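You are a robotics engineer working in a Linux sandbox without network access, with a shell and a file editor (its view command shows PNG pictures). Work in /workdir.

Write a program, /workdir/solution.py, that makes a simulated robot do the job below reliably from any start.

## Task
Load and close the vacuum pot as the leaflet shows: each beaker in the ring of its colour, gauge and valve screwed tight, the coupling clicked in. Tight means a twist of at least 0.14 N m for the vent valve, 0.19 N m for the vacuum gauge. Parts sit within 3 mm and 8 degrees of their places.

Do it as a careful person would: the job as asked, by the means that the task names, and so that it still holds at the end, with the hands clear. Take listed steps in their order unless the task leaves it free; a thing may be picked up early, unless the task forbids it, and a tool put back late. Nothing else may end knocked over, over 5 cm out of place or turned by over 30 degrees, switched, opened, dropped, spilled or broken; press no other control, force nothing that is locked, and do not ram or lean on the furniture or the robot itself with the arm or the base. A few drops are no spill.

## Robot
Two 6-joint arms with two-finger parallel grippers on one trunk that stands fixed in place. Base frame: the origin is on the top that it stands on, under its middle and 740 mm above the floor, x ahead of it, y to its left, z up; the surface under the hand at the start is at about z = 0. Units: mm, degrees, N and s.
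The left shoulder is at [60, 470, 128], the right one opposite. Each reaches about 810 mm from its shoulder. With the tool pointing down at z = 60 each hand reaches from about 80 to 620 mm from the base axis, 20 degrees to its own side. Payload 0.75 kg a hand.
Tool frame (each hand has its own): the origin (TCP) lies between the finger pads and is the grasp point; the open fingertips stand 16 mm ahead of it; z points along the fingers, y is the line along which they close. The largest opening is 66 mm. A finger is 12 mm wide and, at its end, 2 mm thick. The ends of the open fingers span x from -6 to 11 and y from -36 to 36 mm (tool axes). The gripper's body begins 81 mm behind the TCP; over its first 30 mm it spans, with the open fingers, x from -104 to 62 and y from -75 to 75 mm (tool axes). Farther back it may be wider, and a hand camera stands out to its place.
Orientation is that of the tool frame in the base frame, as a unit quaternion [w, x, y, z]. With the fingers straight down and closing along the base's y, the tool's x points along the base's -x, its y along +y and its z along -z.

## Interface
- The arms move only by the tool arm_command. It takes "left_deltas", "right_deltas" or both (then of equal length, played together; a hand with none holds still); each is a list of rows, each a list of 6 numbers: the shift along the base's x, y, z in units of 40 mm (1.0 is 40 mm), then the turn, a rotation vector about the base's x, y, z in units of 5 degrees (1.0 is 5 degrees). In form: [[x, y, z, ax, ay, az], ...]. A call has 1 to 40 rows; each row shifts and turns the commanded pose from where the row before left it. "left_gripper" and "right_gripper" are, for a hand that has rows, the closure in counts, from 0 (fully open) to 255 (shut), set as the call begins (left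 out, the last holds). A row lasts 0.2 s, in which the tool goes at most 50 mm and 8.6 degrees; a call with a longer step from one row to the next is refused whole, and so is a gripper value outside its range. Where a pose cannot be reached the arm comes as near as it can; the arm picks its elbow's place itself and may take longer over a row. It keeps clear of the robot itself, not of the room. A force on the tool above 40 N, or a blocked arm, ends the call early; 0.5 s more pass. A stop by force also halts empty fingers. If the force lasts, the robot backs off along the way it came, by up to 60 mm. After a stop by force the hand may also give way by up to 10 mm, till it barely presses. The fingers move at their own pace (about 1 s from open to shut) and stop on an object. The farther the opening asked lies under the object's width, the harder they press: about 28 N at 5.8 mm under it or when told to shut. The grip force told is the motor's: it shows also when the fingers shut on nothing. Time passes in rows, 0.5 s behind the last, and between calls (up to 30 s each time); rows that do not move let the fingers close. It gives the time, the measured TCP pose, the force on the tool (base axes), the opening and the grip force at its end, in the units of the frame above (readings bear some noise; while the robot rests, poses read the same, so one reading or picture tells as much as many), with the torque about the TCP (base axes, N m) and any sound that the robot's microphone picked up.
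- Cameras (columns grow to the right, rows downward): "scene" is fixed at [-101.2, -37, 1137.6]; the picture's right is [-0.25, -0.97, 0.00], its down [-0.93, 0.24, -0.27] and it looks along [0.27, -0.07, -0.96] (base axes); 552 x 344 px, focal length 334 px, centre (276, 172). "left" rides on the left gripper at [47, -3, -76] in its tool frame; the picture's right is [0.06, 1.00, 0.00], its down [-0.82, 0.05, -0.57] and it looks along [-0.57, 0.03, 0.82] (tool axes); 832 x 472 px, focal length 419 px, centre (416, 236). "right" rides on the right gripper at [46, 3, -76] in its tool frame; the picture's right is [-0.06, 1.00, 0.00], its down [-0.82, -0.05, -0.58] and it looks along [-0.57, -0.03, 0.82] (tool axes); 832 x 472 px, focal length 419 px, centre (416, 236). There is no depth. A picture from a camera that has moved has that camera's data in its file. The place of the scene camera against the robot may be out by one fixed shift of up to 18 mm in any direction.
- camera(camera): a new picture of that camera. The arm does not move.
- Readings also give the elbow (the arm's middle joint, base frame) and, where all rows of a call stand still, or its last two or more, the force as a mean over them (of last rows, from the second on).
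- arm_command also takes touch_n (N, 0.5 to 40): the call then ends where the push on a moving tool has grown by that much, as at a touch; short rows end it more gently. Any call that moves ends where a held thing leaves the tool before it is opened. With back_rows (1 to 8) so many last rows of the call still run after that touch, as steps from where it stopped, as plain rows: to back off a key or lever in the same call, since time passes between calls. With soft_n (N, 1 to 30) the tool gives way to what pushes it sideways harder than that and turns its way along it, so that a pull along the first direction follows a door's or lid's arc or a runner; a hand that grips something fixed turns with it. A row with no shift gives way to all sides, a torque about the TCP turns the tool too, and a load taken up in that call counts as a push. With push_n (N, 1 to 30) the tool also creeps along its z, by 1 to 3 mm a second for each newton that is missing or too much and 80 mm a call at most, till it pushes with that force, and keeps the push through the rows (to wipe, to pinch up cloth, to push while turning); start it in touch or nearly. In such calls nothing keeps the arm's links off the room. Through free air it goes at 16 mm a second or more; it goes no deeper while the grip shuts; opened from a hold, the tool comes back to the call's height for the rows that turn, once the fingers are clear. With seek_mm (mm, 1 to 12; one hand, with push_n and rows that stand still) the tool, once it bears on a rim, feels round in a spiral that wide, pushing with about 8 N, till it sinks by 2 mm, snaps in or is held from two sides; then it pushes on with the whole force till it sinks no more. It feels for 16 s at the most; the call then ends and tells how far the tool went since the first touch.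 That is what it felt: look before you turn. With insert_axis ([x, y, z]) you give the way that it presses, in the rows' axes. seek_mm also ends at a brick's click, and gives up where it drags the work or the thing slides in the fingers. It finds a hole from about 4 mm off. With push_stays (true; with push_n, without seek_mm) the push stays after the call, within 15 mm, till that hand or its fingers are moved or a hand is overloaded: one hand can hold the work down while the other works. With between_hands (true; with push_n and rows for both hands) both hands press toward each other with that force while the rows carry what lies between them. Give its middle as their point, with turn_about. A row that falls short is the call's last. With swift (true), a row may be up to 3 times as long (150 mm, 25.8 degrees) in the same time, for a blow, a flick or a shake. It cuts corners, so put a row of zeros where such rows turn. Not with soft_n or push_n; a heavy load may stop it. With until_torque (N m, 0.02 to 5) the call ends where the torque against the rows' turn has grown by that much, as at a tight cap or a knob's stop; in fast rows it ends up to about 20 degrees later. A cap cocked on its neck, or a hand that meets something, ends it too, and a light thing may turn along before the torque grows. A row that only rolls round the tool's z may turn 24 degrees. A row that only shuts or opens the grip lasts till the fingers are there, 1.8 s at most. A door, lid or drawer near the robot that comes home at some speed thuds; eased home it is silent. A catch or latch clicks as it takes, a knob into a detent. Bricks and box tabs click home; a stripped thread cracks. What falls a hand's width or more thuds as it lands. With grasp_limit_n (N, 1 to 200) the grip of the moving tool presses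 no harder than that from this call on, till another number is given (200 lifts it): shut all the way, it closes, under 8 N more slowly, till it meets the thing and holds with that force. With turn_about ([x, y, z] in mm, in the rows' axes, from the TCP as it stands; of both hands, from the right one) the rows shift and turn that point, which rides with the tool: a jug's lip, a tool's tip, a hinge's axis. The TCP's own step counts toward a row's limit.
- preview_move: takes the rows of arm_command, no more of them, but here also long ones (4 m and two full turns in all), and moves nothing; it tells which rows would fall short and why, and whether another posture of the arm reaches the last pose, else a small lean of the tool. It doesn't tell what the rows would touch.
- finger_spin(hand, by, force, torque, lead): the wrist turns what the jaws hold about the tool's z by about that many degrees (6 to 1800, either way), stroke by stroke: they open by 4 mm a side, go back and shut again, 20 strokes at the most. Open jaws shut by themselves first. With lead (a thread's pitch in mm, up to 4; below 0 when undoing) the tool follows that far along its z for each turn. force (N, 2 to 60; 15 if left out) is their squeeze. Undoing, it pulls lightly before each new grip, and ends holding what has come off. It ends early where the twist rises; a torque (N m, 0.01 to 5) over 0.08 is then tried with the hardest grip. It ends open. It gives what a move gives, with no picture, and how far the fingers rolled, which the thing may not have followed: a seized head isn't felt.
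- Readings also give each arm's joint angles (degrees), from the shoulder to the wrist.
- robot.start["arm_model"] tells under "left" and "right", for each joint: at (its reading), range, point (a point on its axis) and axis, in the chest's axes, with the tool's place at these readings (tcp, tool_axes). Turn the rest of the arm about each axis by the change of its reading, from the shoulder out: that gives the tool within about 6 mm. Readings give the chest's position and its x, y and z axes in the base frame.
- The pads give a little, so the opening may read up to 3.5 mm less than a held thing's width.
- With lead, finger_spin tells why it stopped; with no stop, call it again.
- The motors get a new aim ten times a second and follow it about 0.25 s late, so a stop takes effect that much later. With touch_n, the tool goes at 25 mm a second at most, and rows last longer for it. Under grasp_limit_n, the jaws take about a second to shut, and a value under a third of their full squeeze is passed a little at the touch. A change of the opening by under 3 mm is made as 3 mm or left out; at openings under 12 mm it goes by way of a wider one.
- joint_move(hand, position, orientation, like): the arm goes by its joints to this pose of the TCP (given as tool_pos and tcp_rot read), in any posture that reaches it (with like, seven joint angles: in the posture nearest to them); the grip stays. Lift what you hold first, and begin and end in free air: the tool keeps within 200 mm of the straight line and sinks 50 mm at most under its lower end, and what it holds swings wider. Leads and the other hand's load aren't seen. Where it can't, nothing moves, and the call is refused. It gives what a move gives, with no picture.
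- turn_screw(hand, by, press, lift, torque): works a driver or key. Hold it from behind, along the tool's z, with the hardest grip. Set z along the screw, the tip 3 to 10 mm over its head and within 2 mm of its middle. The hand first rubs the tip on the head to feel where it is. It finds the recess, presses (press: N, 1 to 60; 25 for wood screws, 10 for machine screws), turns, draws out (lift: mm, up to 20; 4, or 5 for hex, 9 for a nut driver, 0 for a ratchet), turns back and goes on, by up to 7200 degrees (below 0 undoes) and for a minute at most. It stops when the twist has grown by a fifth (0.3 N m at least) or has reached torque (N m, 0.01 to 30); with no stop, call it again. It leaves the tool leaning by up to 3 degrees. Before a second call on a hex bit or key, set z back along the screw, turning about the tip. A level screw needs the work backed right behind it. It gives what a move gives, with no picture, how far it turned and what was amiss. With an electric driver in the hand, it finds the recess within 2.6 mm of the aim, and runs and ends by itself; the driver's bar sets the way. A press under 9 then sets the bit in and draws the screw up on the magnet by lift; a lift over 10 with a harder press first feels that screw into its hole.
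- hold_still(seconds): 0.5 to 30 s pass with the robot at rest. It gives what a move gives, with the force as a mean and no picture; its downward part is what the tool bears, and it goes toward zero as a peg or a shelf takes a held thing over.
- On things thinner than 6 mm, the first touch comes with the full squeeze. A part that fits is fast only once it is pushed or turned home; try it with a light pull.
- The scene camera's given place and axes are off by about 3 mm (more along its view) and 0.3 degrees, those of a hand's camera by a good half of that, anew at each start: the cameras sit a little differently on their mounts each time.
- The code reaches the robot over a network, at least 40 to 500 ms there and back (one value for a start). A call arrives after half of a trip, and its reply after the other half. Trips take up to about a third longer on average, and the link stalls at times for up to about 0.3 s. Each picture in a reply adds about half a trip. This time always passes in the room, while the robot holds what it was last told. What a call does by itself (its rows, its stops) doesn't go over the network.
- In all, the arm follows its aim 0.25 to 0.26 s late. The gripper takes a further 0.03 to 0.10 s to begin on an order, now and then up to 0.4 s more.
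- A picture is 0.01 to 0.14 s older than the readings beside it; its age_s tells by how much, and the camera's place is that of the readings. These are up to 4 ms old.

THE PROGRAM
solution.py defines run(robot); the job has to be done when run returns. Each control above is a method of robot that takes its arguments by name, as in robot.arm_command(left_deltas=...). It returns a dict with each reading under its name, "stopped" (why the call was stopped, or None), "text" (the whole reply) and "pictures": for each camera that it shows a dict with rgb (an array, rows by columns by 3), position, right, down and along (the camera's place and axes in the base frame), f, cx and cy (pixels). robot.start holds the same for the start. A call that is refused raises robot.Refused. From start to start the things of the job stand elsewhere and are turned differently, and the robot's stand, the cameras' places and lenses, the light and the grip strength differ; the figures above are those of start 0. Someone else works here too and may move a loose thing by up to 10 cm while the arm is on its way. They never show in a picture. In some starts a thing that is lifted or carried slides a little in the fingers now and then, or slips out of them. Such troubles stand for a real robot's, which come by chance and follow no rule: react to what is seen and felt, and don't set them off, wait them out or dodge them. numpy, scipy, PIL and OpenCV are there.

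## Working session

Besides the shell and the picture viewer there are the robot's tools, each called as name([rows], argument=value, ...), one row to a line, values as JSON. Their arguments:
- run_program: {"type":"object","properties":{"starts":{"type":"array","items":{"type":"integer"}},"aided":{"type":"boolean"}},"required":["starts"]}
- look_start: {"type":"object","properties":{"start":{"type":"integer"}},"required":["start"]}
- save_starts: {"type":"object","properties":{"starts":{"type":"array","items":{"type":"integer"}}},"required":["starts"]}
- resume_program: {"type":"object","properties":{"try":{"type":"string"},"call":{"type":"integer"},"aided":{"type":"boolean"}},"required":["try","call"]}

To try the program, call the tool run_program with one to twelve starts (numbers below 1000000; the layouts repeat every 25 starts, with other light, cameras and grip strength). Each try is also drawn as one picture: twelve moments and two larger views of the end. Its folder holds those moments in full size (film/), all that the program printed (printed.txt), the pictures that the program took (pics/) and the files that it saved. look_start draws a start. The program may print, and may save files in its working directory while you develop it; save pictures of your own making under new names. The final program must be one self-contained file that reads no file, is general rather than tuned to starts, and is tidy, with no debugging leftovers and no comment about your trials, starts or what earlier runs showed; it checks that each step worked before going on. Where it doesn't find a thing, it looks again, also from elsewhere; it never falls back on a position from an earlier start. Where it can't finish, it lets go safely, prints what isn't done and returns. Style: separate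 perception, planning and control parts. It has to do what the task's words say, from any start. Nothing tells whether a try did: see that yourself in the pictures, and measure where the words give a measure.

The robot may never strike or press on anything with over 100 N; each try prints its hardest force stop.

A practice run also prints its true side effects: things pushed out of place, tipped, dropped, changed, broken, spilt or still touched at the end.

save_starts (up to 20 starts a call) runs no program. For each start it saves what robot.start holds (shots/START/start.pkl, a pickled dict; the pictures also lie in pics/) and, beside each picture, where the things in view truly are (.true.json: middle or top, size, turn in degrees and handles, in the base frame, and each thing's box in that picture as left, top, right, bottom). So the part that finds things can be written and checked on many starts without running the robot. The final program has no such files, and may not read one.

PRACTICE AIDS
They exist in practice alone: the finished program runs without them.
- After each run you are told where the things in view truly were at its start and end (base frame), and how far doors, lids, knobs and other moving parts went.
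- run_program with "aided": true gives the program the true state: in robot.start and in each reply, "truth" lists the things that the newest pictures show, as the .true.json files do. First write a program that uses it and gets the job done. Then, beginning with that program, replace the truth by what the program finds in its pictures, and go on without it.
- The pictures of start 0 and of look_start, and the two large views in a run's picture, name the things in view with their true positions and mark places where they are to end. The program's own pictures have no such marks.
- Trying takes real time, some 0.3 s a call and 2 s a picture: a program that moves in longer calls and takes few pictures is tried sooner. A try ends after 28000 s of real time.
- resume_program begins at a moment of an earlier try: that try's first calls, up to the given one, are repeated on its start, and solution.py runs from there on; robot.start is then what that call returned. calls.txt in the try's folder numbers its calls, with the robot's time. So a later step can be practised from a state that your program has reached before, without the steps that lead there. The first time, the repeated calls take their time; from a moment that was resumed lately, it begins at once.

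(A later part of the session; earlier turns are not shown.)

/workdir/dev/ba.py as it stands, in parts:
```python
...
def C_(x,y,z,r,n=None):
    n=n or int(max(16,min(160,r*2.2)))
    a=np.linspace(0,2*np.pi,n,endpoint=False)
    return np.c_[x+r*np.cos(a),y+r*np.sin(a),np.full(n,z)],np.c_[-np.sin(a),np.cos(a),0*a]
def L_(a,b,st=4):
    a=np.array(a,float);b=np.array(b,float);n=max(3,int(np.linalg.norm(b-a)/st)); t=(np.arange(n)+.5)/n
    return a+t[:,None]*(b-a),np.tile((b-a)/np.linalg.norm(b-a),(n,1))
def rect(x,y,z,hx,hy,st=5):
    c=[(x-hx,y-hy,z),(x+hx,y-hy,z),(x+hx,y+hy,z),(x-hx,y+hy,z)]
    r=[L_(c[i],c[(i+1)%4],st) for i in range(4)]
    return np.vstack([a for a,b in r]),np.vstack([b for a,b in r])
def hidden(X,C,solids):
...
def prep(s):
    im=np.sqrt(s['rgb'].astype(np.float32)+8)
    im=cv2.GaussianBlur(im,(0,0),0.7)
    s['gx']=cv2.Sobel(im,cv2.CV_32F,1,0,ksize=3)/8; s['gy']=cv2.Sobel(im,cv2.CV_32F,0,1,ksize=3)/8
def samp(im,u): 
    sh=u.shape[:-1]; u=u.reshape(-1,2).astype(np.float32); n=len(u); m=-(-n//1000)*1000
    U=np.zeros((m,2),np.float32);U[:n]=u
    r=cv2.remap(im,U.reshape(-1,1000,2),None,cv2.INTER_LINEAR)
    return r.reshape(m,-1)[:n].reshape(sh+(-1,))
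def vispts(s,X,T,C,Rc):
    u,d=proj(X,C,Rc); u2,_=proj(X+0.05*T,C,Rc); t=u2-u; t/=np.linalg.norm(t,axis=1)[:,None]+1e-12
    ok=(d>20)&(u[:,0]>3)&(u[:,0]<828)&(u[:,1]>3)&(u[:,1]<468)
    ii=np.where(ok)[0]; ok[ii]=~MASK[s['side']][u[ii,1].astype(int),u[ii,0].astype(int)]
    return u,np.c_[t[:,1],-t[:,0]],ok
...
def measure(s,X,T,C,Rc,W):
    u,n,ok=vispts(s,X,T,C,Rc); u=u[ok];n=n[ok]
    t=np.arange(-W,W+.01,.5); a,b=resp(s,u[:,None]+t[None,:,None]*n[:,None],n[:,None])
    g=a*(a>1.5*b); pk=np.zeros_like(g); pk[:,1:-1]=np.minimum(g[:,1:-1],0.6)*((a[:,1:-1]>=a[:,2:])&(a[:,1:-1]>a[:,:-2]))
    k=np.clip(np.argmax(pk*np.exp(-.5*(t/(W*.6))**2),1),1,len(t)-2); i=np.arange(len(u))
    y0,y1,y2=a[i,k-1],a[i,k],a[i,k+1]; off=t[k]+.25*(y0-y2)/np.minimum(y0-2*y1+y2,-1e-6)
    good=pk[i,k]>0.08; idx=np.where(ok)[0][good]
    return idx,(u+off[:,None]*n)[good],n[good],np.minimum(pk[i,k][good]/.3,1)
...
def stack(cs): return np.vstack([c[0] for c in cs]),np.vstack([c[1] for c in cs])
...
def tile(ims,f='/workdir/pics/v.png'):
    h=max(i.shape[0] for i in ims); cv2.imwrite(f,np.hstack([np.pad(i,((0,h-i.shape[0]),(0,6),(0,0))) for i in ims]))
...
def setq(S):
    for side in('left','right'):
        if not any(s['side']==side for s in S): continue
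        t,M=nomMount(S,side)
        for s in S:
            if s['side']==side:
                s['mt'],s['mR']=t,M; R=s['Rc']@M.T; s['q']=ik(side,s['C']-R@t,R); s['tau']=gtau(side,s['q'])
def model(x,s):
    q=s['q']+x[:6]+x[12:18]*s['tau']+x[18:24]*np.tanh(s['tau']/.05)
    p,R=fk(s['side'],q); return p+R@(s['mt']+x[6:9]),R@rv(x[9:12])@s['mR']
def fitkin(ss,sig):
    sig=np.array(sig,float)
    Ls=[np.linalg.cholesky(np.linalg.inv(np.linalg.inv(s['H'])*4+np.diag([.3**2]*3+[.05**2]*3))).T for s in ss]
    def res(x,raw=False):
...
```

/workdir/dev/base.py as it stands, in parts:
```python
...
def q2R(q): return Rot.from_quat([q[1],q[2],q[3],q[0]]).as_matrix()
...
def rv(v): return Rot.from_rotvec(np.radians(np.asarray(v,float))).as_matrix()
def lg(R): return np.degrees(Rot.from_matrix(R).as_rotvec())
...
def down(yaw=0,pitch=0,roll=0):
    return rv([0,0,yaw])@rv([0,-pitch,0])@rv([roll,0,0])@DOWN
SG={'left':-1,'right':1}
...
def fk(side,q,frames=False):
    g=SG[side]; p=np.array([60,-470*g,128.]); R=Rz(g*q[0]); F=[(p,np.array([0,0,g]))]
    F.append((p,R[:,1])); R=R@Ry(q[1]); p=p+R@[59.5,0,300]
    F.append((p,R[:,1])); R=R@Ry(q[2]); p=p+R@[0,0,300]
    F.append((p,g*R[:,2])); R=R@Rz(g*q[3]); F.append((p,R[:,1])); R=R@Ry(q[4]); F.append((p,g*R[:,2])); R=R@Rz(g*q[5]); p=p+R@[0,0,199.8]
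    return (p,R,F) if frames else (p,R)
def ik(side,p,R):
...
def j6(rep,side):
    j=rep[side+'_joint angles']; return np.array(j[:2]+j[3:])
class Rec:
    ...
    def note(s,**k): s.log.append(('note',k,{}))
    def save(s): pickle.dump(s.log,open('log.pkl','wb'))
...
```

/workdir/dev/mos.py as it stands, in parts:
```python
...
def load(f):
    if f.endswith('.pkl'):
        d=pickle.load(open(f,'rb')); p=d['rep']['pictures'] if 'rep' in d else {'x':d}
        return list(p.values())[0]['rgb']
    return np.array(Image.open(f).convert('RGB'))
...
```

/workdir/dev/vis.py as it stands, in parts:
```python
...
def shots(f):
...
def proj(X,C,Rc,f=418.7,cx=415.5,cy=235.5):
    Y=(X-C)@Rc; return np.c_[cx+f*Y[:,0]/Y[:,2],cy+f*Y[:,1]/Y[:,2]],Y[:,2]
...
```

View /workdir/pics/v.png

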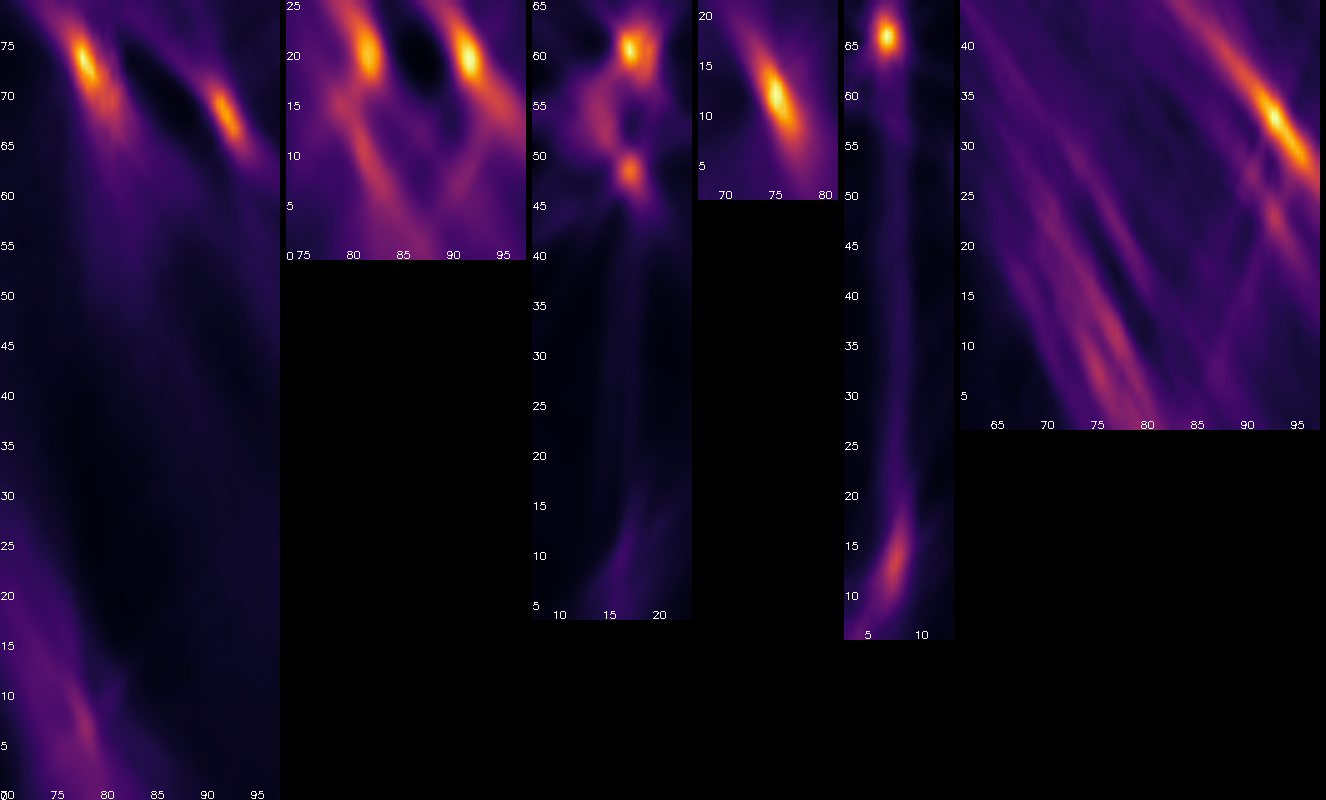

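```bash
cd /workdir; cat >> dev/ba.py <<'EOF'
def ortho(S,x,y,z,hx,hy,px=4,dmax=330,med=True):
    # image: up = +x, right = -y
    a=np.arange(hx,-hx,-1/px)-.5/px; b=np.arange(hy,-hy,-1/px)-.5/px; A,B=np.meshgrid(a,b,indexing='ij'); X=np.c_[x+A.ravel(),y+B.ravel(),np.full(A.size,z)]
    acc=[]
    for s in S:
        if np.linalg.norm(s['Ct']-[x,y,z])>dmax: continue
        u,_,ok=vispts(s,X,np.tile([1.,0,0],(len(X),1)),s['Ct'],s['Rt'])
        if ok.mean()<.2: continue
        v=samp(s['rgb'],u).astype(np.float32); v[~ok]=np.nan; acc.append(v)
    im=np.nan_to_num(np.nanmean(acc,0)).reshape(A.shape+(3,)); im=np.clip(im*255/np.percentile(im,99.5),0,255).astype(np.uint8)[:,:,::-1].copy()
    for t in np.arange(-(hy//10)*10,hy,10): cv2.line(im,(int((hy-t)*px),0),(int((hy-t)*px),6),(0,255,0)); cv2.putText(im,'%d'%t,(int((hy-t)*px)-8,16),0,.33,(0,255,255))
    for t in np.arange(-(hx//10)*10,hx,10): cv2.line(im,(0,int((hx-t)*px)),(6,int((hx-t)*px)),(0,255,0)); cv2.putText(im,'%d'%t,(8,int((hx-t)*px)+3),0,.33,(0,255,255))
    return im
def load12():
    S=shots('/workdir/runs/005_start12/log.pkl'); setq(S)
    for s,(C,R,H) in zip(S,pickle.load(open('/workdir/dev/poses12.pkl','rb'))): s['Ct'],s['Rt'],s['H']=C,R,H; prep(s)
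    return S
EOF
cat > dev/an6.py <<'EOF'
from ba import *
S=load12()
a=ortho(S,72,187,20,82,82,5); b=ortho(S,210,305,52,20,82,5); c=ortho(S,252,-20,40,15,15,8); d=ortho(S,145,187,12.5,15,15,8); e=ortho(S,35,-265,57,28,92,4.4)
def hs(ims):
    h=max(i.shape[0] for i in ims); return np.hstack([np.pad(i,((0,h-i.shape[0]),(0,6),(0,0))) for i in ims])
def vs(ims):
    w=max(i.shape[1] for i in ims); return np.vstack([np.pad(i,((0,6),(0,w-i.shape[1]),(0,0))) for i in ims])
cv2.imwrite('pics/v.png',hs([a,vs([b,hs([c,ortho(S,252,-20,46,15,15,8),d]),e])]))
EOF
time python3 dev/an6.py 2>/dev/null
```

```text
real	0m3.525s
user	0m5.080s
sys	0m0.835s
```

View /workdir/pics/v.png

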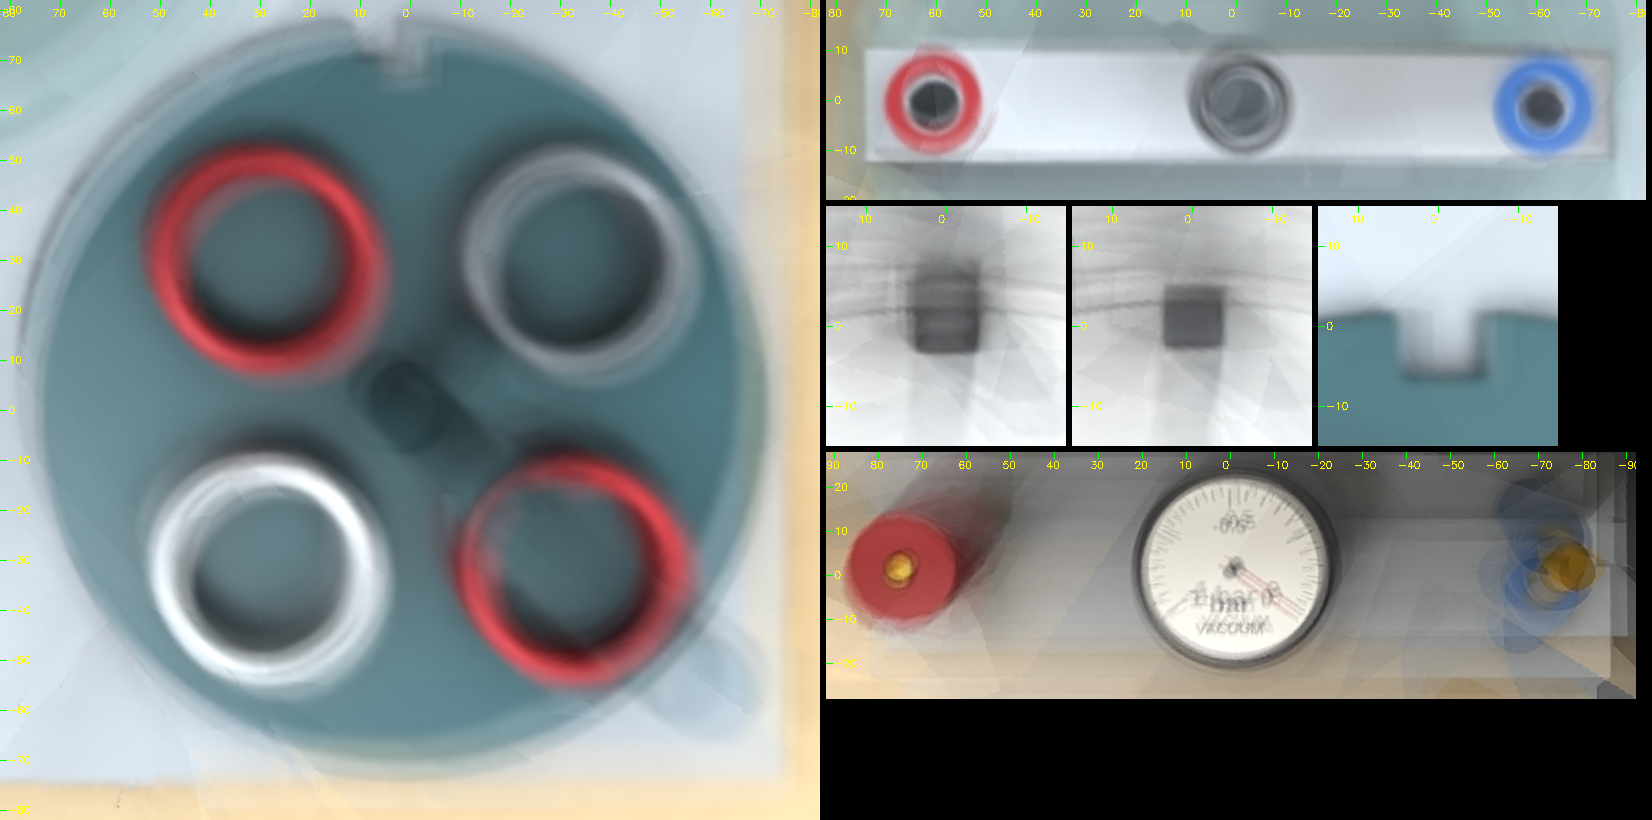

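```bash
cd /workdir; cat > dev/an7.py <<'EOF'
from ba import *
import os
S=load12()
P=dict(ro=92,ri=82,rz=20,bri=17.3,bro=19,bz=60,blr=17,blz=48.5,go=23,gi=20.5,gz=57,goz=57,vr=12.5,vz=56,vb=3.7,cr=4.5,cz=63,cbr=9,cbz=47,
 pr=75.5,pz=12.7,rr=30.4,rro=22,rri=18,rrz=22,po=7.5,poz=66,lr=93,lz=33,lz0=23,bx=11,by=75,lbz=52,py=61,pro=10,pri=5.7,pgi=7.5,fl=93,fz=68,li=78,lz1=74,lo=80,bot=78,botz=6,kw=4,kr=69,kz=46,nw=5.5,nr=66.5,rkx=13,rky=95,rkz=25)
if os.path.exists('dev/dims.pkl'): P.update(pickle.load(open('dev/dims.pkl','rb')))
K=list(P)
def build(P):
    g=type('g',(),P); cs={}
    cs['lb']=rect(150,255,8,160,150); cs['bb']=rect(150,-275,8,160,130); cs['ro']=C_(200,-275,g.rz,g.ro,150); cs['ri']=C_(200,-275,g.rz,g.ri,150)
    for a in(-1,1):
        for b in(-1,1):
            cs['bri%d%d'%(a,b)]=C_(200+36*a,-275+36*b,g.bz,g.bri,30); cs['bro%d%d'%(a,b)]=C_(200+36*a,-275+36*b,g.bz,g.bro,30)
            if a>0: cs['bl%d'%b]=C_(236,-275+36*b,g.blz,g.blr,30)
            cs['rro%d%d'%(a,b)]=C_(72+a*g.rr,187+b*g.rr,g.rrz,g.rro,40); cs['rri%d%d'%(a,b)]=C_(72+a*g.rr,187+b*g.rr,g.rrz,g.rri,40)
        cs['po%d'%a]=C_(210,305+a*g.py,g.lbz,g.pro,30); cs['pi%d'%a]=C_(210,305+a*g.py,g.lbz,g.pri,20)
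        cs['bx%d'%a]=L_((210+a*g.bx,305-70,g.lbz),(210+a*g.bx,305+70,g.lbz),4.1); cs['by%d'%a]=L_((200,305+a*g.by,g.lbz),(220,305+a*g.by,g.lbz),3)
        cs['k%d'%a]=L_((250,-20+a*g.kw,g.kz),(257,-20+a*g.kw,g.kz),1.1); cs['n%d'%a]=L_((140,187+a*g.nw,g.pz),(146,187+a*g.nw,g.pz),1.1)
    cs['kf']=L_((180+g.kr,-23,g.kz),(180+g.kr,-17,g.kz),1.1);cs['nf']=L_((72+g.nr,183,g.pz),(72+g.nr,191,g.pz),1.1)
    cs['pgo']=C_(210,305,g.lbz,g.pro,30); cs['pgi']=C_(210,305,g.lbz,g.pgi,24)
    cs['go']=C_(35,-265,g.goz,g.go,40); cs['gi']=C_(35,-265,g.gz,g.gi,40); cs['v']=C_(35,-190,g.vz,g.vr,24); cs['vb']=C_(35,-190,57,g.vb,12); cs['c']=C_(35,-340,g.cz,g.cr,14); cs['cb']=C_(35,-340,g.cbz,g.cbr,20)
    cs['pl']=C_(72,187,g.pz,g.pr,140); cs['post']=C_(72,187,g.poz,g.po,20); cs['lid']=C_(210,305,g.lz,g.lr,140)
    cs['fl']=C_(180,-20,g.fz,g.fl,150); cs['li']=C_(180,-20,g.lz1,g.li,150); cs['bot']=C_(180,-20,g.botz,g.bot,100)
    return cs
sol=[(180,-20,78.5,80,0,74),(180,-20,78.5,93,64,67.5),(72,187,0,7,8,65),(60,470,0,110,0,80),(60,-470,0,110,0,80),(35,-265,0,23,40,56),(35,-340,0,4,40,62)]+[(200+a,-275+b,0,16,8,48) for a in(-36,36) for b in(-36,36)]
for it,W in enumerate([4,3,2.5,2.5,2,2]):
    if it%2==0:
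      for side in('right','left'):
        ss=[s for s in S if s['side']==side]
        x,e,c,sd=fitkin(ss,[2]*6+[1.5]*3+[.2]*3+[0,.3,.3,2,2,2]+[0,0,0,.5,.5,.5]); print(side,round(c),np.round(x,2),np.round(np.median(np.abs(e),0),2))
        for s in ss: s['Cm'],s['Rm']=model(x,s)
    cs=build(P); X,T=stack(list(cs.values())); lab=np.concatenate([[k]*len(v[0]) for k,v in cs.items()])
    dX=np.array([(stack(list(build({**P,k:P[k]+.01}).values()))[0]-X)/.01 for k in K])
    n=len(K)+4; H=np.zeros((n+6*len(S),)*2); b=np.zeros(len(H)); H[:n,:n]=np.diag([1.]*len(K)+[1e-2,1e-2,1e-2,1e-2]); st={}
    for i,s in enumerate(S):
        C,R=s['Ct'],s['Rt']; v=np.where(~hidden(X,C,sol))[0]; idx,m,nn,w=measure(s,X[v],T[v],C,R,W); idx=v[idx]; Q=X[idx]
        f=lambda Q,C,R:((proj(Q,C,R)[0]-m)*nn).sum(1); r=f(Q,C,R)
        Jc=np.array([(f(Q,C+e[:3],rv(e[3:])@R)-r)/.01 for e in np.eye(6)*.01]).T
        Jp=-np.einsum('ni,kni->nk',Jc[:,:3],dX[:,idx]); J=np.c_[Jp,np.zeros((len(r),4)),Jc]
        sg=W/5; ww=w/(1+(r/sg)**2)/sg**2/4; ii=np.r_[np.arange(n),n+6*i+np.arange(6)]
        H[np.ix_(ii,ii)]+=J.T@(J*ww[:,None]); b[ii]+=J.T@(ww*r); s['H']=Jc.T@(Jc*ww[:,None])+np.eye(6)*.01
        Pr=np.diag([1/2.**2]*3+[1/.5**2]*3); H[np.ix_(ii[n:],ii[n:])]+=Pr; b[ii[n:]]+=Pr@np.r_[C-s['Cm'],lg(R@s['Rm'].T)]
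        s['r']=(m,nn,r)
        for l,e in zip(lab[idx],r): st.setdefault(l,[]).append(e)
    d=-np.linalg.solve(H,b)*1.3
    for k,e in zip(K,d): P[k]+=e
    for i,s in enumerate(S): e=d[n+6*i:n+6*i+6]; s['Ct']=s['Ct']+e[:3]; s['Rt']=rv(e[3:])@s['Rt']
print({k:round(float(v),1) for k,v in P.items()})
print({str(k):(len(v),round(float(np.median(v)),1),round(float(np.median(np.abs(v))),2)) for k,v in st.items()})
m=np.vstack([s['r'][0] for s in S]); nn=np.vstack([s['r'][1] for s in S]); r=np.concatenate([s['r'][2] for s in S]); u=(m-[415.5,235.5])/418.7; ok=np.abs(r)<1
print('distortion',np.linalg.lstsq(np.c_[nn,(u*nn).sum(1),(u*nn).sum(1)*(u*u).sum(1)][ok],r[ok],rcond=None)[0])
pickle.dump(P,open('dev/dims.pkl','wb')); pickle.dump([(s['Ct'],s['Rt'],s['H']) for s in S],open('dev/poses12.pkl','wb'))
EOF
python3 dev/an7.py >/dev/null; python3 dev/an7.py >/dev/null;  python3 dev/an7.py
```

```text
right 201 [ 1.04  0.22 -1.81 -1.07 -0.91  0.    1.27  2.21 -0.5   0.09 -0.13 -0.03  0.    0.03  0.33  0.96 -0.09  0.03 -0.   -0.   -0.   -0.13  0.07  0.04] [1.21 0.41 0.26 0.08 0.13 0.04]
left 232 [-1.33 -0.04 -1.67  1.81  2.47  0.57  1.51  1.59  0.26 -0.03 -0.1  -0.03 -0.   -0.02  0.38  0.14 -1.41 -0.07  0.   -0.   -0.    0.    0.13 -0.09] [2.23 0.62 0.71 0.07 0.11 0.06]
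right 184 [ 1.    0.23 -1.69 -1.02 -0.91 -0.02  1.2   2.26 -0.61  0.1  -0.1  -0.03 -0.    0.03  0.3   1.07  0.05  0.01  0.    0.   -0.   -0.14  0.05  0.02] [1.24 0.37 0.3  0.09 0.17 0.03]
left 214 [-1.29 -0.05 -1.79  1.77  2.46  0.62  1.69  1.65  0.25 -0.01 -0.06 -0.03  0.   -0.02  0.41  0.48 -1.45 -0.02  0.   -0.   -0.    0.03  0.14 -0.03] [2.25 0.61 0.61 0.08 0.13 0.05]
right 192 [ 1.02  0.22 -1.66 -1.05 -0.91 -0.01  1.21  2.26 -0.58  0.1  -0.1  -0.03 -0.    0.03  0.29  1.01  0.06  0.02  0.    0.    0.   -0.13  0.05  0.03] [1.2  0.36 0.25 0.08 0.14 0.03]
left 222 [-1.3  -0.05 -1.69  1.8   2.43  0.62  1.69  1.5  -0.04 -0.04 -0.06 -0.03  0.   -0.02  0.4   0.38 -1.39 -0.01  0.    0.    0.    0.02  0.13 -0.02] [2.28 0.58 0.54 0.06 0.11 0.05]
{'ro': 92.1, 'ri': 82.1, 'rz': 20.7, 'bri': 17.5, 'bro': 19.6, 'bz': 61.3, 'blr': 17.5, 'blz': 49.4, 'go': 23.0, 'gi': 20.1, 'gz': 58.5, 'goz': 57.4, 'vr': 12.3, 'vz': 58.1, 'vb': 3.1, 'cr': 4.0, 'cz': 64.5, 'cbr': 9.0, 'cbz': 45.7, 'pr': 75.3, 'pz': 13.0, 'rr': 30.4, 'rro': 21.6, 'rri': 17.7, 'rrz': 25.0, 'po': 6.9, 'poz': 66.8, 'lr': 92.9, 'lz': 33.0, 'lz0': 23.0, 'bx': 10.9, 'by': 74.0, 'lbz': 53.3, 'py': 60.1, 'pro': 9.7, 'pri': 5.4, 'pgi': 7.5, 'fl': 92.7, 'fz': 69.6, 'li': 78.6, 'lz1': 75.5, 'lo': 80.0, 'bot': 78.1, 'botz': 9.5, 'kw': 4.0, 'kr': 69.1, 'kz': 46.6, 'nw': 5.4, 'nr': 67.3, 'rkx': 13.0, 'rky': 95.0, 'rkz': 25.0}
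{'lb': (2343, -0.3, 0.4), 'bb': (2277, -0.2, 0.28), 'ro': (2438, 0.0, 0.19), 'ri': (2517, -0.0, 0.24), 'bri-1-1': (346, 0.1, 0.29), 'bro-1-1': (387, -0.1, 0.26), 'rro-1-1': (635, -0.0, 0.3), 'rri-1-1': (634, 0.1, 0.26), 'bri-11': (675, 0.0, 0.34), 'bro-11': (657, 0.0, 0.3), 'k-1': (126, -0.2, 0.35), 'bri1-1': (414, -0.1, 0.33), 'bro1-1': (399, 0.0, 0.28), 'bl-1': (414, -0.0, 0.29), 'bri11': (522, -0.2, 0.31), 'bro11': (453, 0.1, 0.38), 'bl1': (536, 0.0, 0.28), 'k1': (120, -0.2, 0.36), 'kf': (103, -0.0, 0.2), 'v': (255, -0.0, 0.35), 'vb': (101, -0.0, 0.56), 'pl': (2038, -0.0, 0.23), 'fl': (2856, 0.0, 0.37), 'li': (3210, -0.0, 0.38), 'bot': (1661, 0.0, 0.22), 'bx-1': (430, -0.2, 0.42), 'by-1': (93, 0.3, 0.47), 'go': (456, -0.0, 0.3), 'gi': (523, 0.0, 0.18), 'lid': (1420, 0.0, 0.31), 'rro-11': (532, 0.2, 0.29), 'rri-11': (545, -0.3, 0.3), 'c': (45, 0.1, 0.32), 'cb': (113, 0.1, 0.39), 'rro1-1': (773, -0.1, 0.29), 'rri1-1': (787, 0.0, 0.26), 'n1': (86, 0.0, 0.28), 'rro11': (667, -0.0, 0.31), 'rri11': (691, 0.0, 0.28), 'po-1': (449, 0.1, 0.2), 'pi-1': (271, 0.1, 0.35), 'bx1': (419, -0.1, 0.39), 'n-1': (88, 0.1, 0.41), 'po1': (229, -0.0, 0.2), 'pi1': (153, -0.7, 1.22), 'by1': (36, 0.4, 0.39), 'nf': (115, 0.0, 0.67), 'pgo': (409, -0.1, 0.21), 'pgi': (331, 0.0, 0.23), 'post': (259, 0.1, 0.45)}
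distortion [-0.00210744  0.00214939 -0.05958371  0.11065349]
```

```bash
cd /workdir; python3 - <<'EOF'
s=open('dev/ba.py').read()
s=s.replace("p,R=fk(s['side'],q); return p+R@(s['mt']+x[6:9]),R@rv(x[9:12])@s['mR']",
"""p,R=fk(s['side'],q)
    if len(x)>24:
        o=np.array([60,-470*SG[s['side']],0]); B=rv([x[27],x[28],0]); p=o+B@(p-o)+x[24:27]; R=B@R
    return p+R@(s['mt']+x[6:9]),R@rv(x[9:12])@s['mR']""")
open('dev/ba.py','w').write(s)
s=open('dev/an7.py').read()
s=s.replace("+[0,0,0,.5,.5,.5])","+[0,0,0,.5,.5,.5]+[3,3,3,.3,.3])")
s=s.replace("rkx=13,rky=95,rkz=25","bd=0,bdz=8").replace("K=list(P)","FIX=dict(rz=20,bz=60,poz=66,lbz=52,lz1=74,cz=63); P.update(FIX); K=[k for k in P if k not in FIX]")
s=s.replace("rect(150,255,8,160,150)","rect(150,255,g.bdz,160+g.bd,150+g.bd,4.87)").replace("rect(150,-275,8,160,130)","rect(150,-275,g.bdz,160+g.bd,130+g.bd,4.87)")
s=s.replace("print({str(k)","0 and print({str(k)")
open('dev/an7.py','w').write(s)
EOF
python3 dev/an7.py >/dev/null; python3 dev/an7.py >/dev/null;  python3 dev/an7.py | tail -4
```

```text
right 50 [ 0.25  0.23 -0.47 -1.02 -1.04 -0.78  1.08  1.61 -0.75  0.07 -0.15 -0.03 -0.    0.01  0.01  0.08 -0.11 -0.02 -0.   -0.   -0.   -0.    0.03 -0.02 -5.08  1.74 -0.79 -0.06 -0.21] [0.18 0.15 0.18 0.04 0.04 0.02]
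left 74 [-0.55 -0.1  -0.06  1.94  1.97  1.33  1.02  0.62 -0.48 -0.13 -0.02 -0.02  0.   -0.02  0.06  0.08 -0.25 -0.08  0.    0.    0.   -0.02  0.03 -0.1   6.34  2.51  0.84  0.03  0.13] [0.29 0.19 0.19 0.05 0.06 0.02]
{'ro': 91.9, 'ri': 82.0, 'rz': 20.0, 'bri': 17.5, 'bro': 19.6, 'bz': 60.0, 'blr': 17.4, 'blz': 48.4, 'go': 23.0, 'gi': 20.1, 'gz': 57.5, 'goz': 56.4, 'vr': 12.3, 'vz': 57.0, 'vb': 3.8, 'cr': 4.0, 'cz': 63.0, 'cbr': 9.0, 'cbz': 44.7, 'pr': 75.2, 'pz': 11.9, 'rr': 30.4, 'rro': 21.5, 'rri': 17.7, 'rrz': 23.7, 'po': 6.9, 'poz': 66.0, 'lr': 92.9, 'lz': 31.7, 'lz0': 23.0, 'bx': 10.9, 'by': 73.9, 'lbz': 52.0, 'py': 60.1, 'pro': 9.7, 'pri': 5.5, 'pgi': 7.5, 'fl': 92.3, 'fz': 69.2, 'li': 78.7, 'lz1': 74.0, 'lo': 80.0, 'bot': 78.1, 'botz': 8.6, 'kw': 3.9, 'kr': 69.1, 'kz': 45.6, 'nw': 5.4, 'nr': 67.1, 'bd': -0.5, 'bdz': 7.3, 'rkx': 13.0, 'rky': 95.0, 'rkz': 25.0}
distortion [ 0.00374714 -0.00682318 -0.01131031 -0.00546742]
```

```bash
cd /workdir
cat > dev/ctl.py <<'EOF'
def T_(R,p):
    T=np.eye(4); T[:3,:3]=R; T[:3,3]=p; return T
def shift(T,d):
    T=T.copy(); T[:3,3]+=d; return T
CAL={'right':([.25,.23,-.47,-1.02,-1.04,-.78],[-5.08,1.74,-.79],[-.06,-.21,0]),'left':([-.55,-.1,-.06,1.94,1.97,1.33],[6.34,2.51,.84],[.03,.13,0])}
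class Hand:
    HALF=np.array([.16,.75,.45,.4,.25,.2])
    def __init__(s,robot,side):
        s.r=robot; s.side=side; s.take(robot.start); s.c=s.q.copy(); s.mid=np.zeros(6); s.verbose=True
        d,b,t=CAL[side]; s.dq=np.array(d); o=np.array([60,-470*SG[side],0]); B=rv(t); s.B=T_(B,o-B@o+b)
    def take(s,rep):
        s.rep=rep; k=s.side
        p=np.array(rep[k+'_tool_pos']); R=q2R(rep[k+'_tcp_rot']); q=j6(rep,k)
        p0,R0,F=fk(k,q,True); J=np.array([np.r_[np.radians(np.cross(a,p0-o))/.1,a/.06] for o,a in F]).T
        e=np.r_[(p-p0)/.1,lg(R@R0.T)/.06]
        s.q=q+np.linalg.solve(J.T@J+np.eye(6)/.04**2,J.T@e)
        s.f=np.array(rep[k+'_ft_force']); s.tq=np.array(rep[k+'_ft_torque']); s.w=rep[k+'_gripper_width']; s.gf=rep[k+'_finger_force']
    def fwd(s,q):
        p,R=fk(s.side,q+s.dq); return s.B@T_(R,p)
    @property
    def T(s): return s.fwd(s.q)
    def inv(s,T):
        T=np.linalg.inv(s.B)@T; return ik(s.side,T[:3,3],T[:3,:3])-s.dq
    def send(s,cs,grip=None,**kw):
        rows=[]; p,R=fk(s.side,s.c)
        for c in cs:
            p2,R2=fk(s.side,c); d=p2-p; a=lg(R2@R.T); n=int(max(np.linalg.norm(d)/48,np.linalg.norm(a)/8.3))+1
            rows+=[[float(x) for x in np.r_[d/40,a/5]/n]]*n; p,R=p2,R2
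        while rows:
            a={s.side+'_deltas':rows[:40]}; rows=rows[40:]
            if grip is not None: a[s.side+'_gripper']=grip
            rep=s.r.arm_command(**a,**kw); s.take(rep)
            if rep['stopped']: break
        s.c=np.array(cs[-1])
        if rep['stopped']: print('STOP',rep['stopped']); s.resync()
        return rep
    def resync(s): s.c=s.q.copy(); s.mid=np.zeros(6)
    def move(s,T,speed=25,turn=6,still=0,**kw):
        T0=s.T; q0=s.q.copy(); d=T[:3,3]-T0[:3,3]; a=lg(T[:3,:3]@T0[:3,:3].T)
        n=max(np.linalg.norm(d)/speed,np.linalg.norm(a)/turn); n=int(np.ceil(n*1.5+1e-6)); u=np.arange(1,n+1)/n; u=u*u*(3-2*u)
        cs=[]; q=q0.copy(); lag=s.c-s.q; sg=np.zeros(6)
        for t in u:
            qt=s.inv(T_(rv(a*t)@T0[:3,:3],T0[:3,3]+d*t)); go=np.abs(qt-q)>.03
            sg[go]=np.sign(qt-q)[go]; q[go]=qt[go]; lag[go]=(s.mid+sg*s.HALF)[go]; cs.append(q+lag)
        rep=s.send(cs+[cs[-1]]*still,**kw)
        if not rep['stopped']:
            lag=s.c-s.q; left=(q-s.q)*sg; stuck=(np.abs(s.q-q0)<.04)&(left>.04)
            s.mid=np.where(sg!=0,lag-sg*s.HALF*(1-.3*stuck),np.clip(s.mid,lag-s.HALF,lag+s.HALF))
        s.r.note(side=s.side,c=s.c.copy(),q=s.q.copy(),qt=q.copy(),sg=sg)
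        if s.verbose: s.show(T)
        return rep
    def err(s,T): return np.r_[s.T[:3,3]-T[:3,3],lg(s.T[:3,:3]@T[:3,:3].T)]
    def show(s,T): print(s.side[0],np.round(T[:3,3],1),'e',np.round(s.err(T),1),'dq',np.round(s.q-s.inv(T),2),'f',s.f,'w',s.w,s.gf,s.rep['clock'])
    def settle(s,T,xy=.4,z=1.,ang=.4,tries=6,**kw):
        for i in range(tries):
            e=s.err(T)
            if np.hypot(*e[:2])<xy and abs(e[2])<z and np.linalg.norm(e[3:])<ang: break
            s.move(T,**kw)
        return i
    def goto(s,T,**kw): s.move(T); return s.settle(T,**kw)
    def grip(s,w,rows=1,**kw):
        rep=s.send([s.c]*rows,grip=int(round(np.clip(255*(1-w/66),0,255))),**kw); print('grip',w,'->',s.w,s.gf,s.rep['clock']); return rep
    def shot(s,cam=None): return s.r.camera(camera=cam or s.side)
def P_(x,y,z,yaw,pitch=0): return T_(down(yaw,pitch),[x,y,z])
EOF
cat > dev/e3.py <<'EOF'
def run(robot):
    robot=Rec(robot); L=Hand(robot,'left'); R=Hand(robot,'right'); rng=np.random.default_rng(0)
    try:
        for A in (L,R):
            g=SG[A.side]
            A.move(P_(400,-480*g,130,0,-10))
            for w in (66,50,36,22,10,0,66): A.grip(w); robot.note(target='finger'); A.shot()
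            A.move(P_(250,-350*g,200,50*g))
            for x,y,z,yaw in [(190,-20,150,75*g),(220,0,130,20*g),(170,-250*g,130,60*g),(60,-200*g,130,80*g),(190,-50,130,130*g)]:
                print('--'); A.goto(P_(x,y,z,yaw))
                for k in range(1,5): A.move(P_(x,y,z-5*k,yaw))
                A.settle(P_(x,y,z-20,yaw)); A.move(P_(x,y,z+30,yaw))
            A.move(P_(250,-350*g,200,50*g))
    finally: robot.save()
EOF
cat dev/base.py dev/ctl.py dev/e3.py > solution.py
```

```text
(no output)
```

run_program(starts=[12])

```text
start 12: the program ran to its end; ended at 247 s after 208 calls; force stops 0; side effects: none; picture: runs/006_start12/film.png
truly, at the start (base frame, mm): vacuum pot middle [180.0, -20.0, 37.0], turned -90.0 degrees; beaker carrier middle [72.0, 187.0, 37.0], turned -90.0 degrees; red resin beaker middle [236.0, -311.0, 34.0], turned -90.0 degrees; red resin beaker middle [236.0, -239.0, 34.0], turned -90.0 degrees; grey resin beaker middle [164.0, -239.0, 34.0], turned -90.0 degrees; white resin beaker middle [164.0, -311.0, 34.0], turned -90.0 degrees; sealing ring middle [200.0, -275.0, 14.0], turned -90.0 degrees; acrylic lid middle [210.0, 305.0, 30.0], turned -90.0 degrees; vacuum gauge middle [35.0, -265.0, 36.0], turned -90.0 degrees; vent valve middle [35.0, -190.0, 36.0], turned -90.0 degrees; hose coupling middle [35.0, -340.0, 37.0], turned -90.0 degrees; beaker board middle [150.0, -275.0, 13.0], turned -90.0 degrees; vacuum lid board middle [150.0, 255.0, 4.0], turned -90.0 degrees
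truly, at the end (base frame, mm): vacuum pot middle [180.0, -20.0, 37.0], turned -90.0 degrees; beaker carrier middle [72.0, 187.0, 37.0], turned -90.0 degrees; red resin beaker middle [236.0, -311.0, 34.0], turned -90.0 degrees; red resin beaker middle [236.0, -239.0, 34.0], turned -90.0 degrees; grey resin beaker middle [164.0, -239.0, 34.0], turned -90.0 degrees; white resin beaker middle [164.0, -311.0, 34.0], turned -90.0 degrees; sealing ring middle [200.0, -275.0, 14.0], turned -90.0 degrees; acrylic lid middle [210.0, 305.0, 30.0], turned -90.0 degrees; vacuum gauge middle [35.0, -265.0, 36.0], turned -90.0 degrees; vent valve middle [35.0, -190.0, 36.0], turned -90.0 degrees; hose coupling middle [35.0, -340.0, 37.0], turned -90.0 degrees; beaker board middle [150.0, -275.0, 13.0], turned -90.0 degrees; vacuum lid board middle [150.0, 255.0, 4.0], turned -90.0 degrees; vacuum pot leaflet middle [430.0, -40.0, 133.0], turned -89.0 degrees
f [-0.1  1.4 -7.4] w 66.0 0.0 221.9
--
r [190. -50. 130.] e [ 3.5  0.1 -3.8 -0.6  0.2  0.1] dq [-0.4   0.81 -0.48 -0.05  0.31 -0.46] f [ -5.3 -13.9  -3.6] w 66.0 0.2 225.3
r [190. -50. 130.] e [-2.   0.7 -4.8 -0.5  0.9 -0.3] dq [-0.03  0.73 -0.16  0.69  0.21  0.14] f [ 5.5 14.6  3.2] w 66.0 0.0 226.3
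r [190. -50. 130.] e [ 0.9 -0.6 -0.7 -0.1 -0.2  0.5] dq [-0.03 -0.01  0.14 -0.25 -0.1  -0.45] f [ 5.2 13.8  1.4] w 66.0 0.1 227.4
r [190. -50. 130.] e [-1.  -0.3  1.2  0.2  0.  -0.5] dq [ 0.07 -0.27  0.17  0.1  -0.07  0.57] f [ 1.5  1.1 -5.8] w 66.0 0.0 228.4
r [190. -50. 130.] e [ 1.3 -0.3  2.5  0.2 -0.5  0.4] dq [ 0.02 -0.3  -0.05 -0.42  0.02 -0.25] f [-3.5 -7.  -3.5] w 66.0 0.2 229.4
r [190. -50. 130.] e [-1.1 -0.4  0.4 -0.1  0.5 -0.3] dq [-0.08  0.02 -0.12  0.47  0.36  0.14] f [-1.2 -4.2  0.1] w 66.0 0.0 230.3
r [190. -50. 130.] e [ 0.9 -0.3  0.  -0.1 -0.   0.3] dq [-0.11  0.04 -0.07 -0.04  0.1  -0.45] f [1.2 3.4 5.6] w 66.0 0.1 231.3
r [190. -50. 125.] e [-0.9 -0.2  0.8  0.1  0.2 -0.4] dq [ 0.02 -0.15  0.05  0.18  0.08  0.43] f [1.1 2.8 5. ] w 66.0 0.0 232.2
r [190. -50. 120.] e [ 0.5 -0.2 -2.1 -0.1 -0.4  0.4] dq [ 0.12  0.1   0.26 -0.41 -0.36 -0.16] f [1.7 2.  6. ] w 66.0 0.0 233.2
r [190. -50. 115.] e [-1.6  0.5  0.1  0.2  0.2 -0.2] dq [ 0.1  -0.05  0.07  0.26 -0.09  0.27] f [0.4 1.8 4.9] w 66.0 0.0 234.1
r [190. -50. 110.] e [ 0.8 -0.7  0.5 -0.1 -0.2  0.2] dq [-0.02 -0.11  0.07 -0.24  0.05 -0.14] f [0.7 2.  5.6] w 66.0 0.0 235.1
r [190. -50. 110.] e [-0.3  1.9 -0.7  0.2  0.4 -0.1] dq [-0.09  0.31 -0.33  0.47 -0.06 -0.14] f [ -3.6 -12.9  -2. ] w 66.0 0.1 236.0
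r [190. -50. 110.] e [ 1.9 -1.2 -0.9 -0.7 -0.2 -0.1] dq [-0.07  0.35 -0.37 -0.48  0.64  0.16] f [ 4.8 11.9 -0.6] w 66.0 0.0 237.0
r [190. -50. 110.] e [-2.3  0.  -3.  -0.2  0.5  0.1] dq [ 0.07  0.25  0.23  0.49 -0.14 -0.13] f [ 4.7 14.2  1.4] w 66.0 0.1 237.9
r [190. -50. 110.] e [ 1.6 -0.2  0.1  0.  -0.7 -0.2] dq [ 0.08 -0.1   0.13 -0.66 -0.26  0.42] f [-0.6 -0.3 -6. ] w 66.0 0.1 238.9
r [190. -50. 110.] e [-0.7  0.3  1.4  0.3  0.5  0.2] dq [-0.14 -0.15 -0.06  0.55  0.07 -0.45] f [ -4.2 -10.6  -3.2] w 66.0 0.1 239.8
r [190. -50. 110.] e [ 1.5 -1.4 -0.8 -0.1 -0.4  0.1] dq [-0.07 -0.13  0.36 -0.41 -0.24 -0.07] f [1.8 5.2 4.2] w 66.0 0.0 240.8
r [190. -50. 160.] e [-1.2  2.  -1.4 -0.3  0.4 -0.4] dq [ 0.1   0.64 -0.69  0.27  0.49  0.45] f [ 0.9 -1.3 -6.6] w 66.0 0.0 242.3
r [ 250. -350.  200.] e [-2.2 -3.4  3.6  0.1 -1.5  0.2] dq [ 0.22 -1.69  0.59 -0.75 -0.25  0.04] f [5.8 5.3 1.5] w 66.0 0.0 247.1
```

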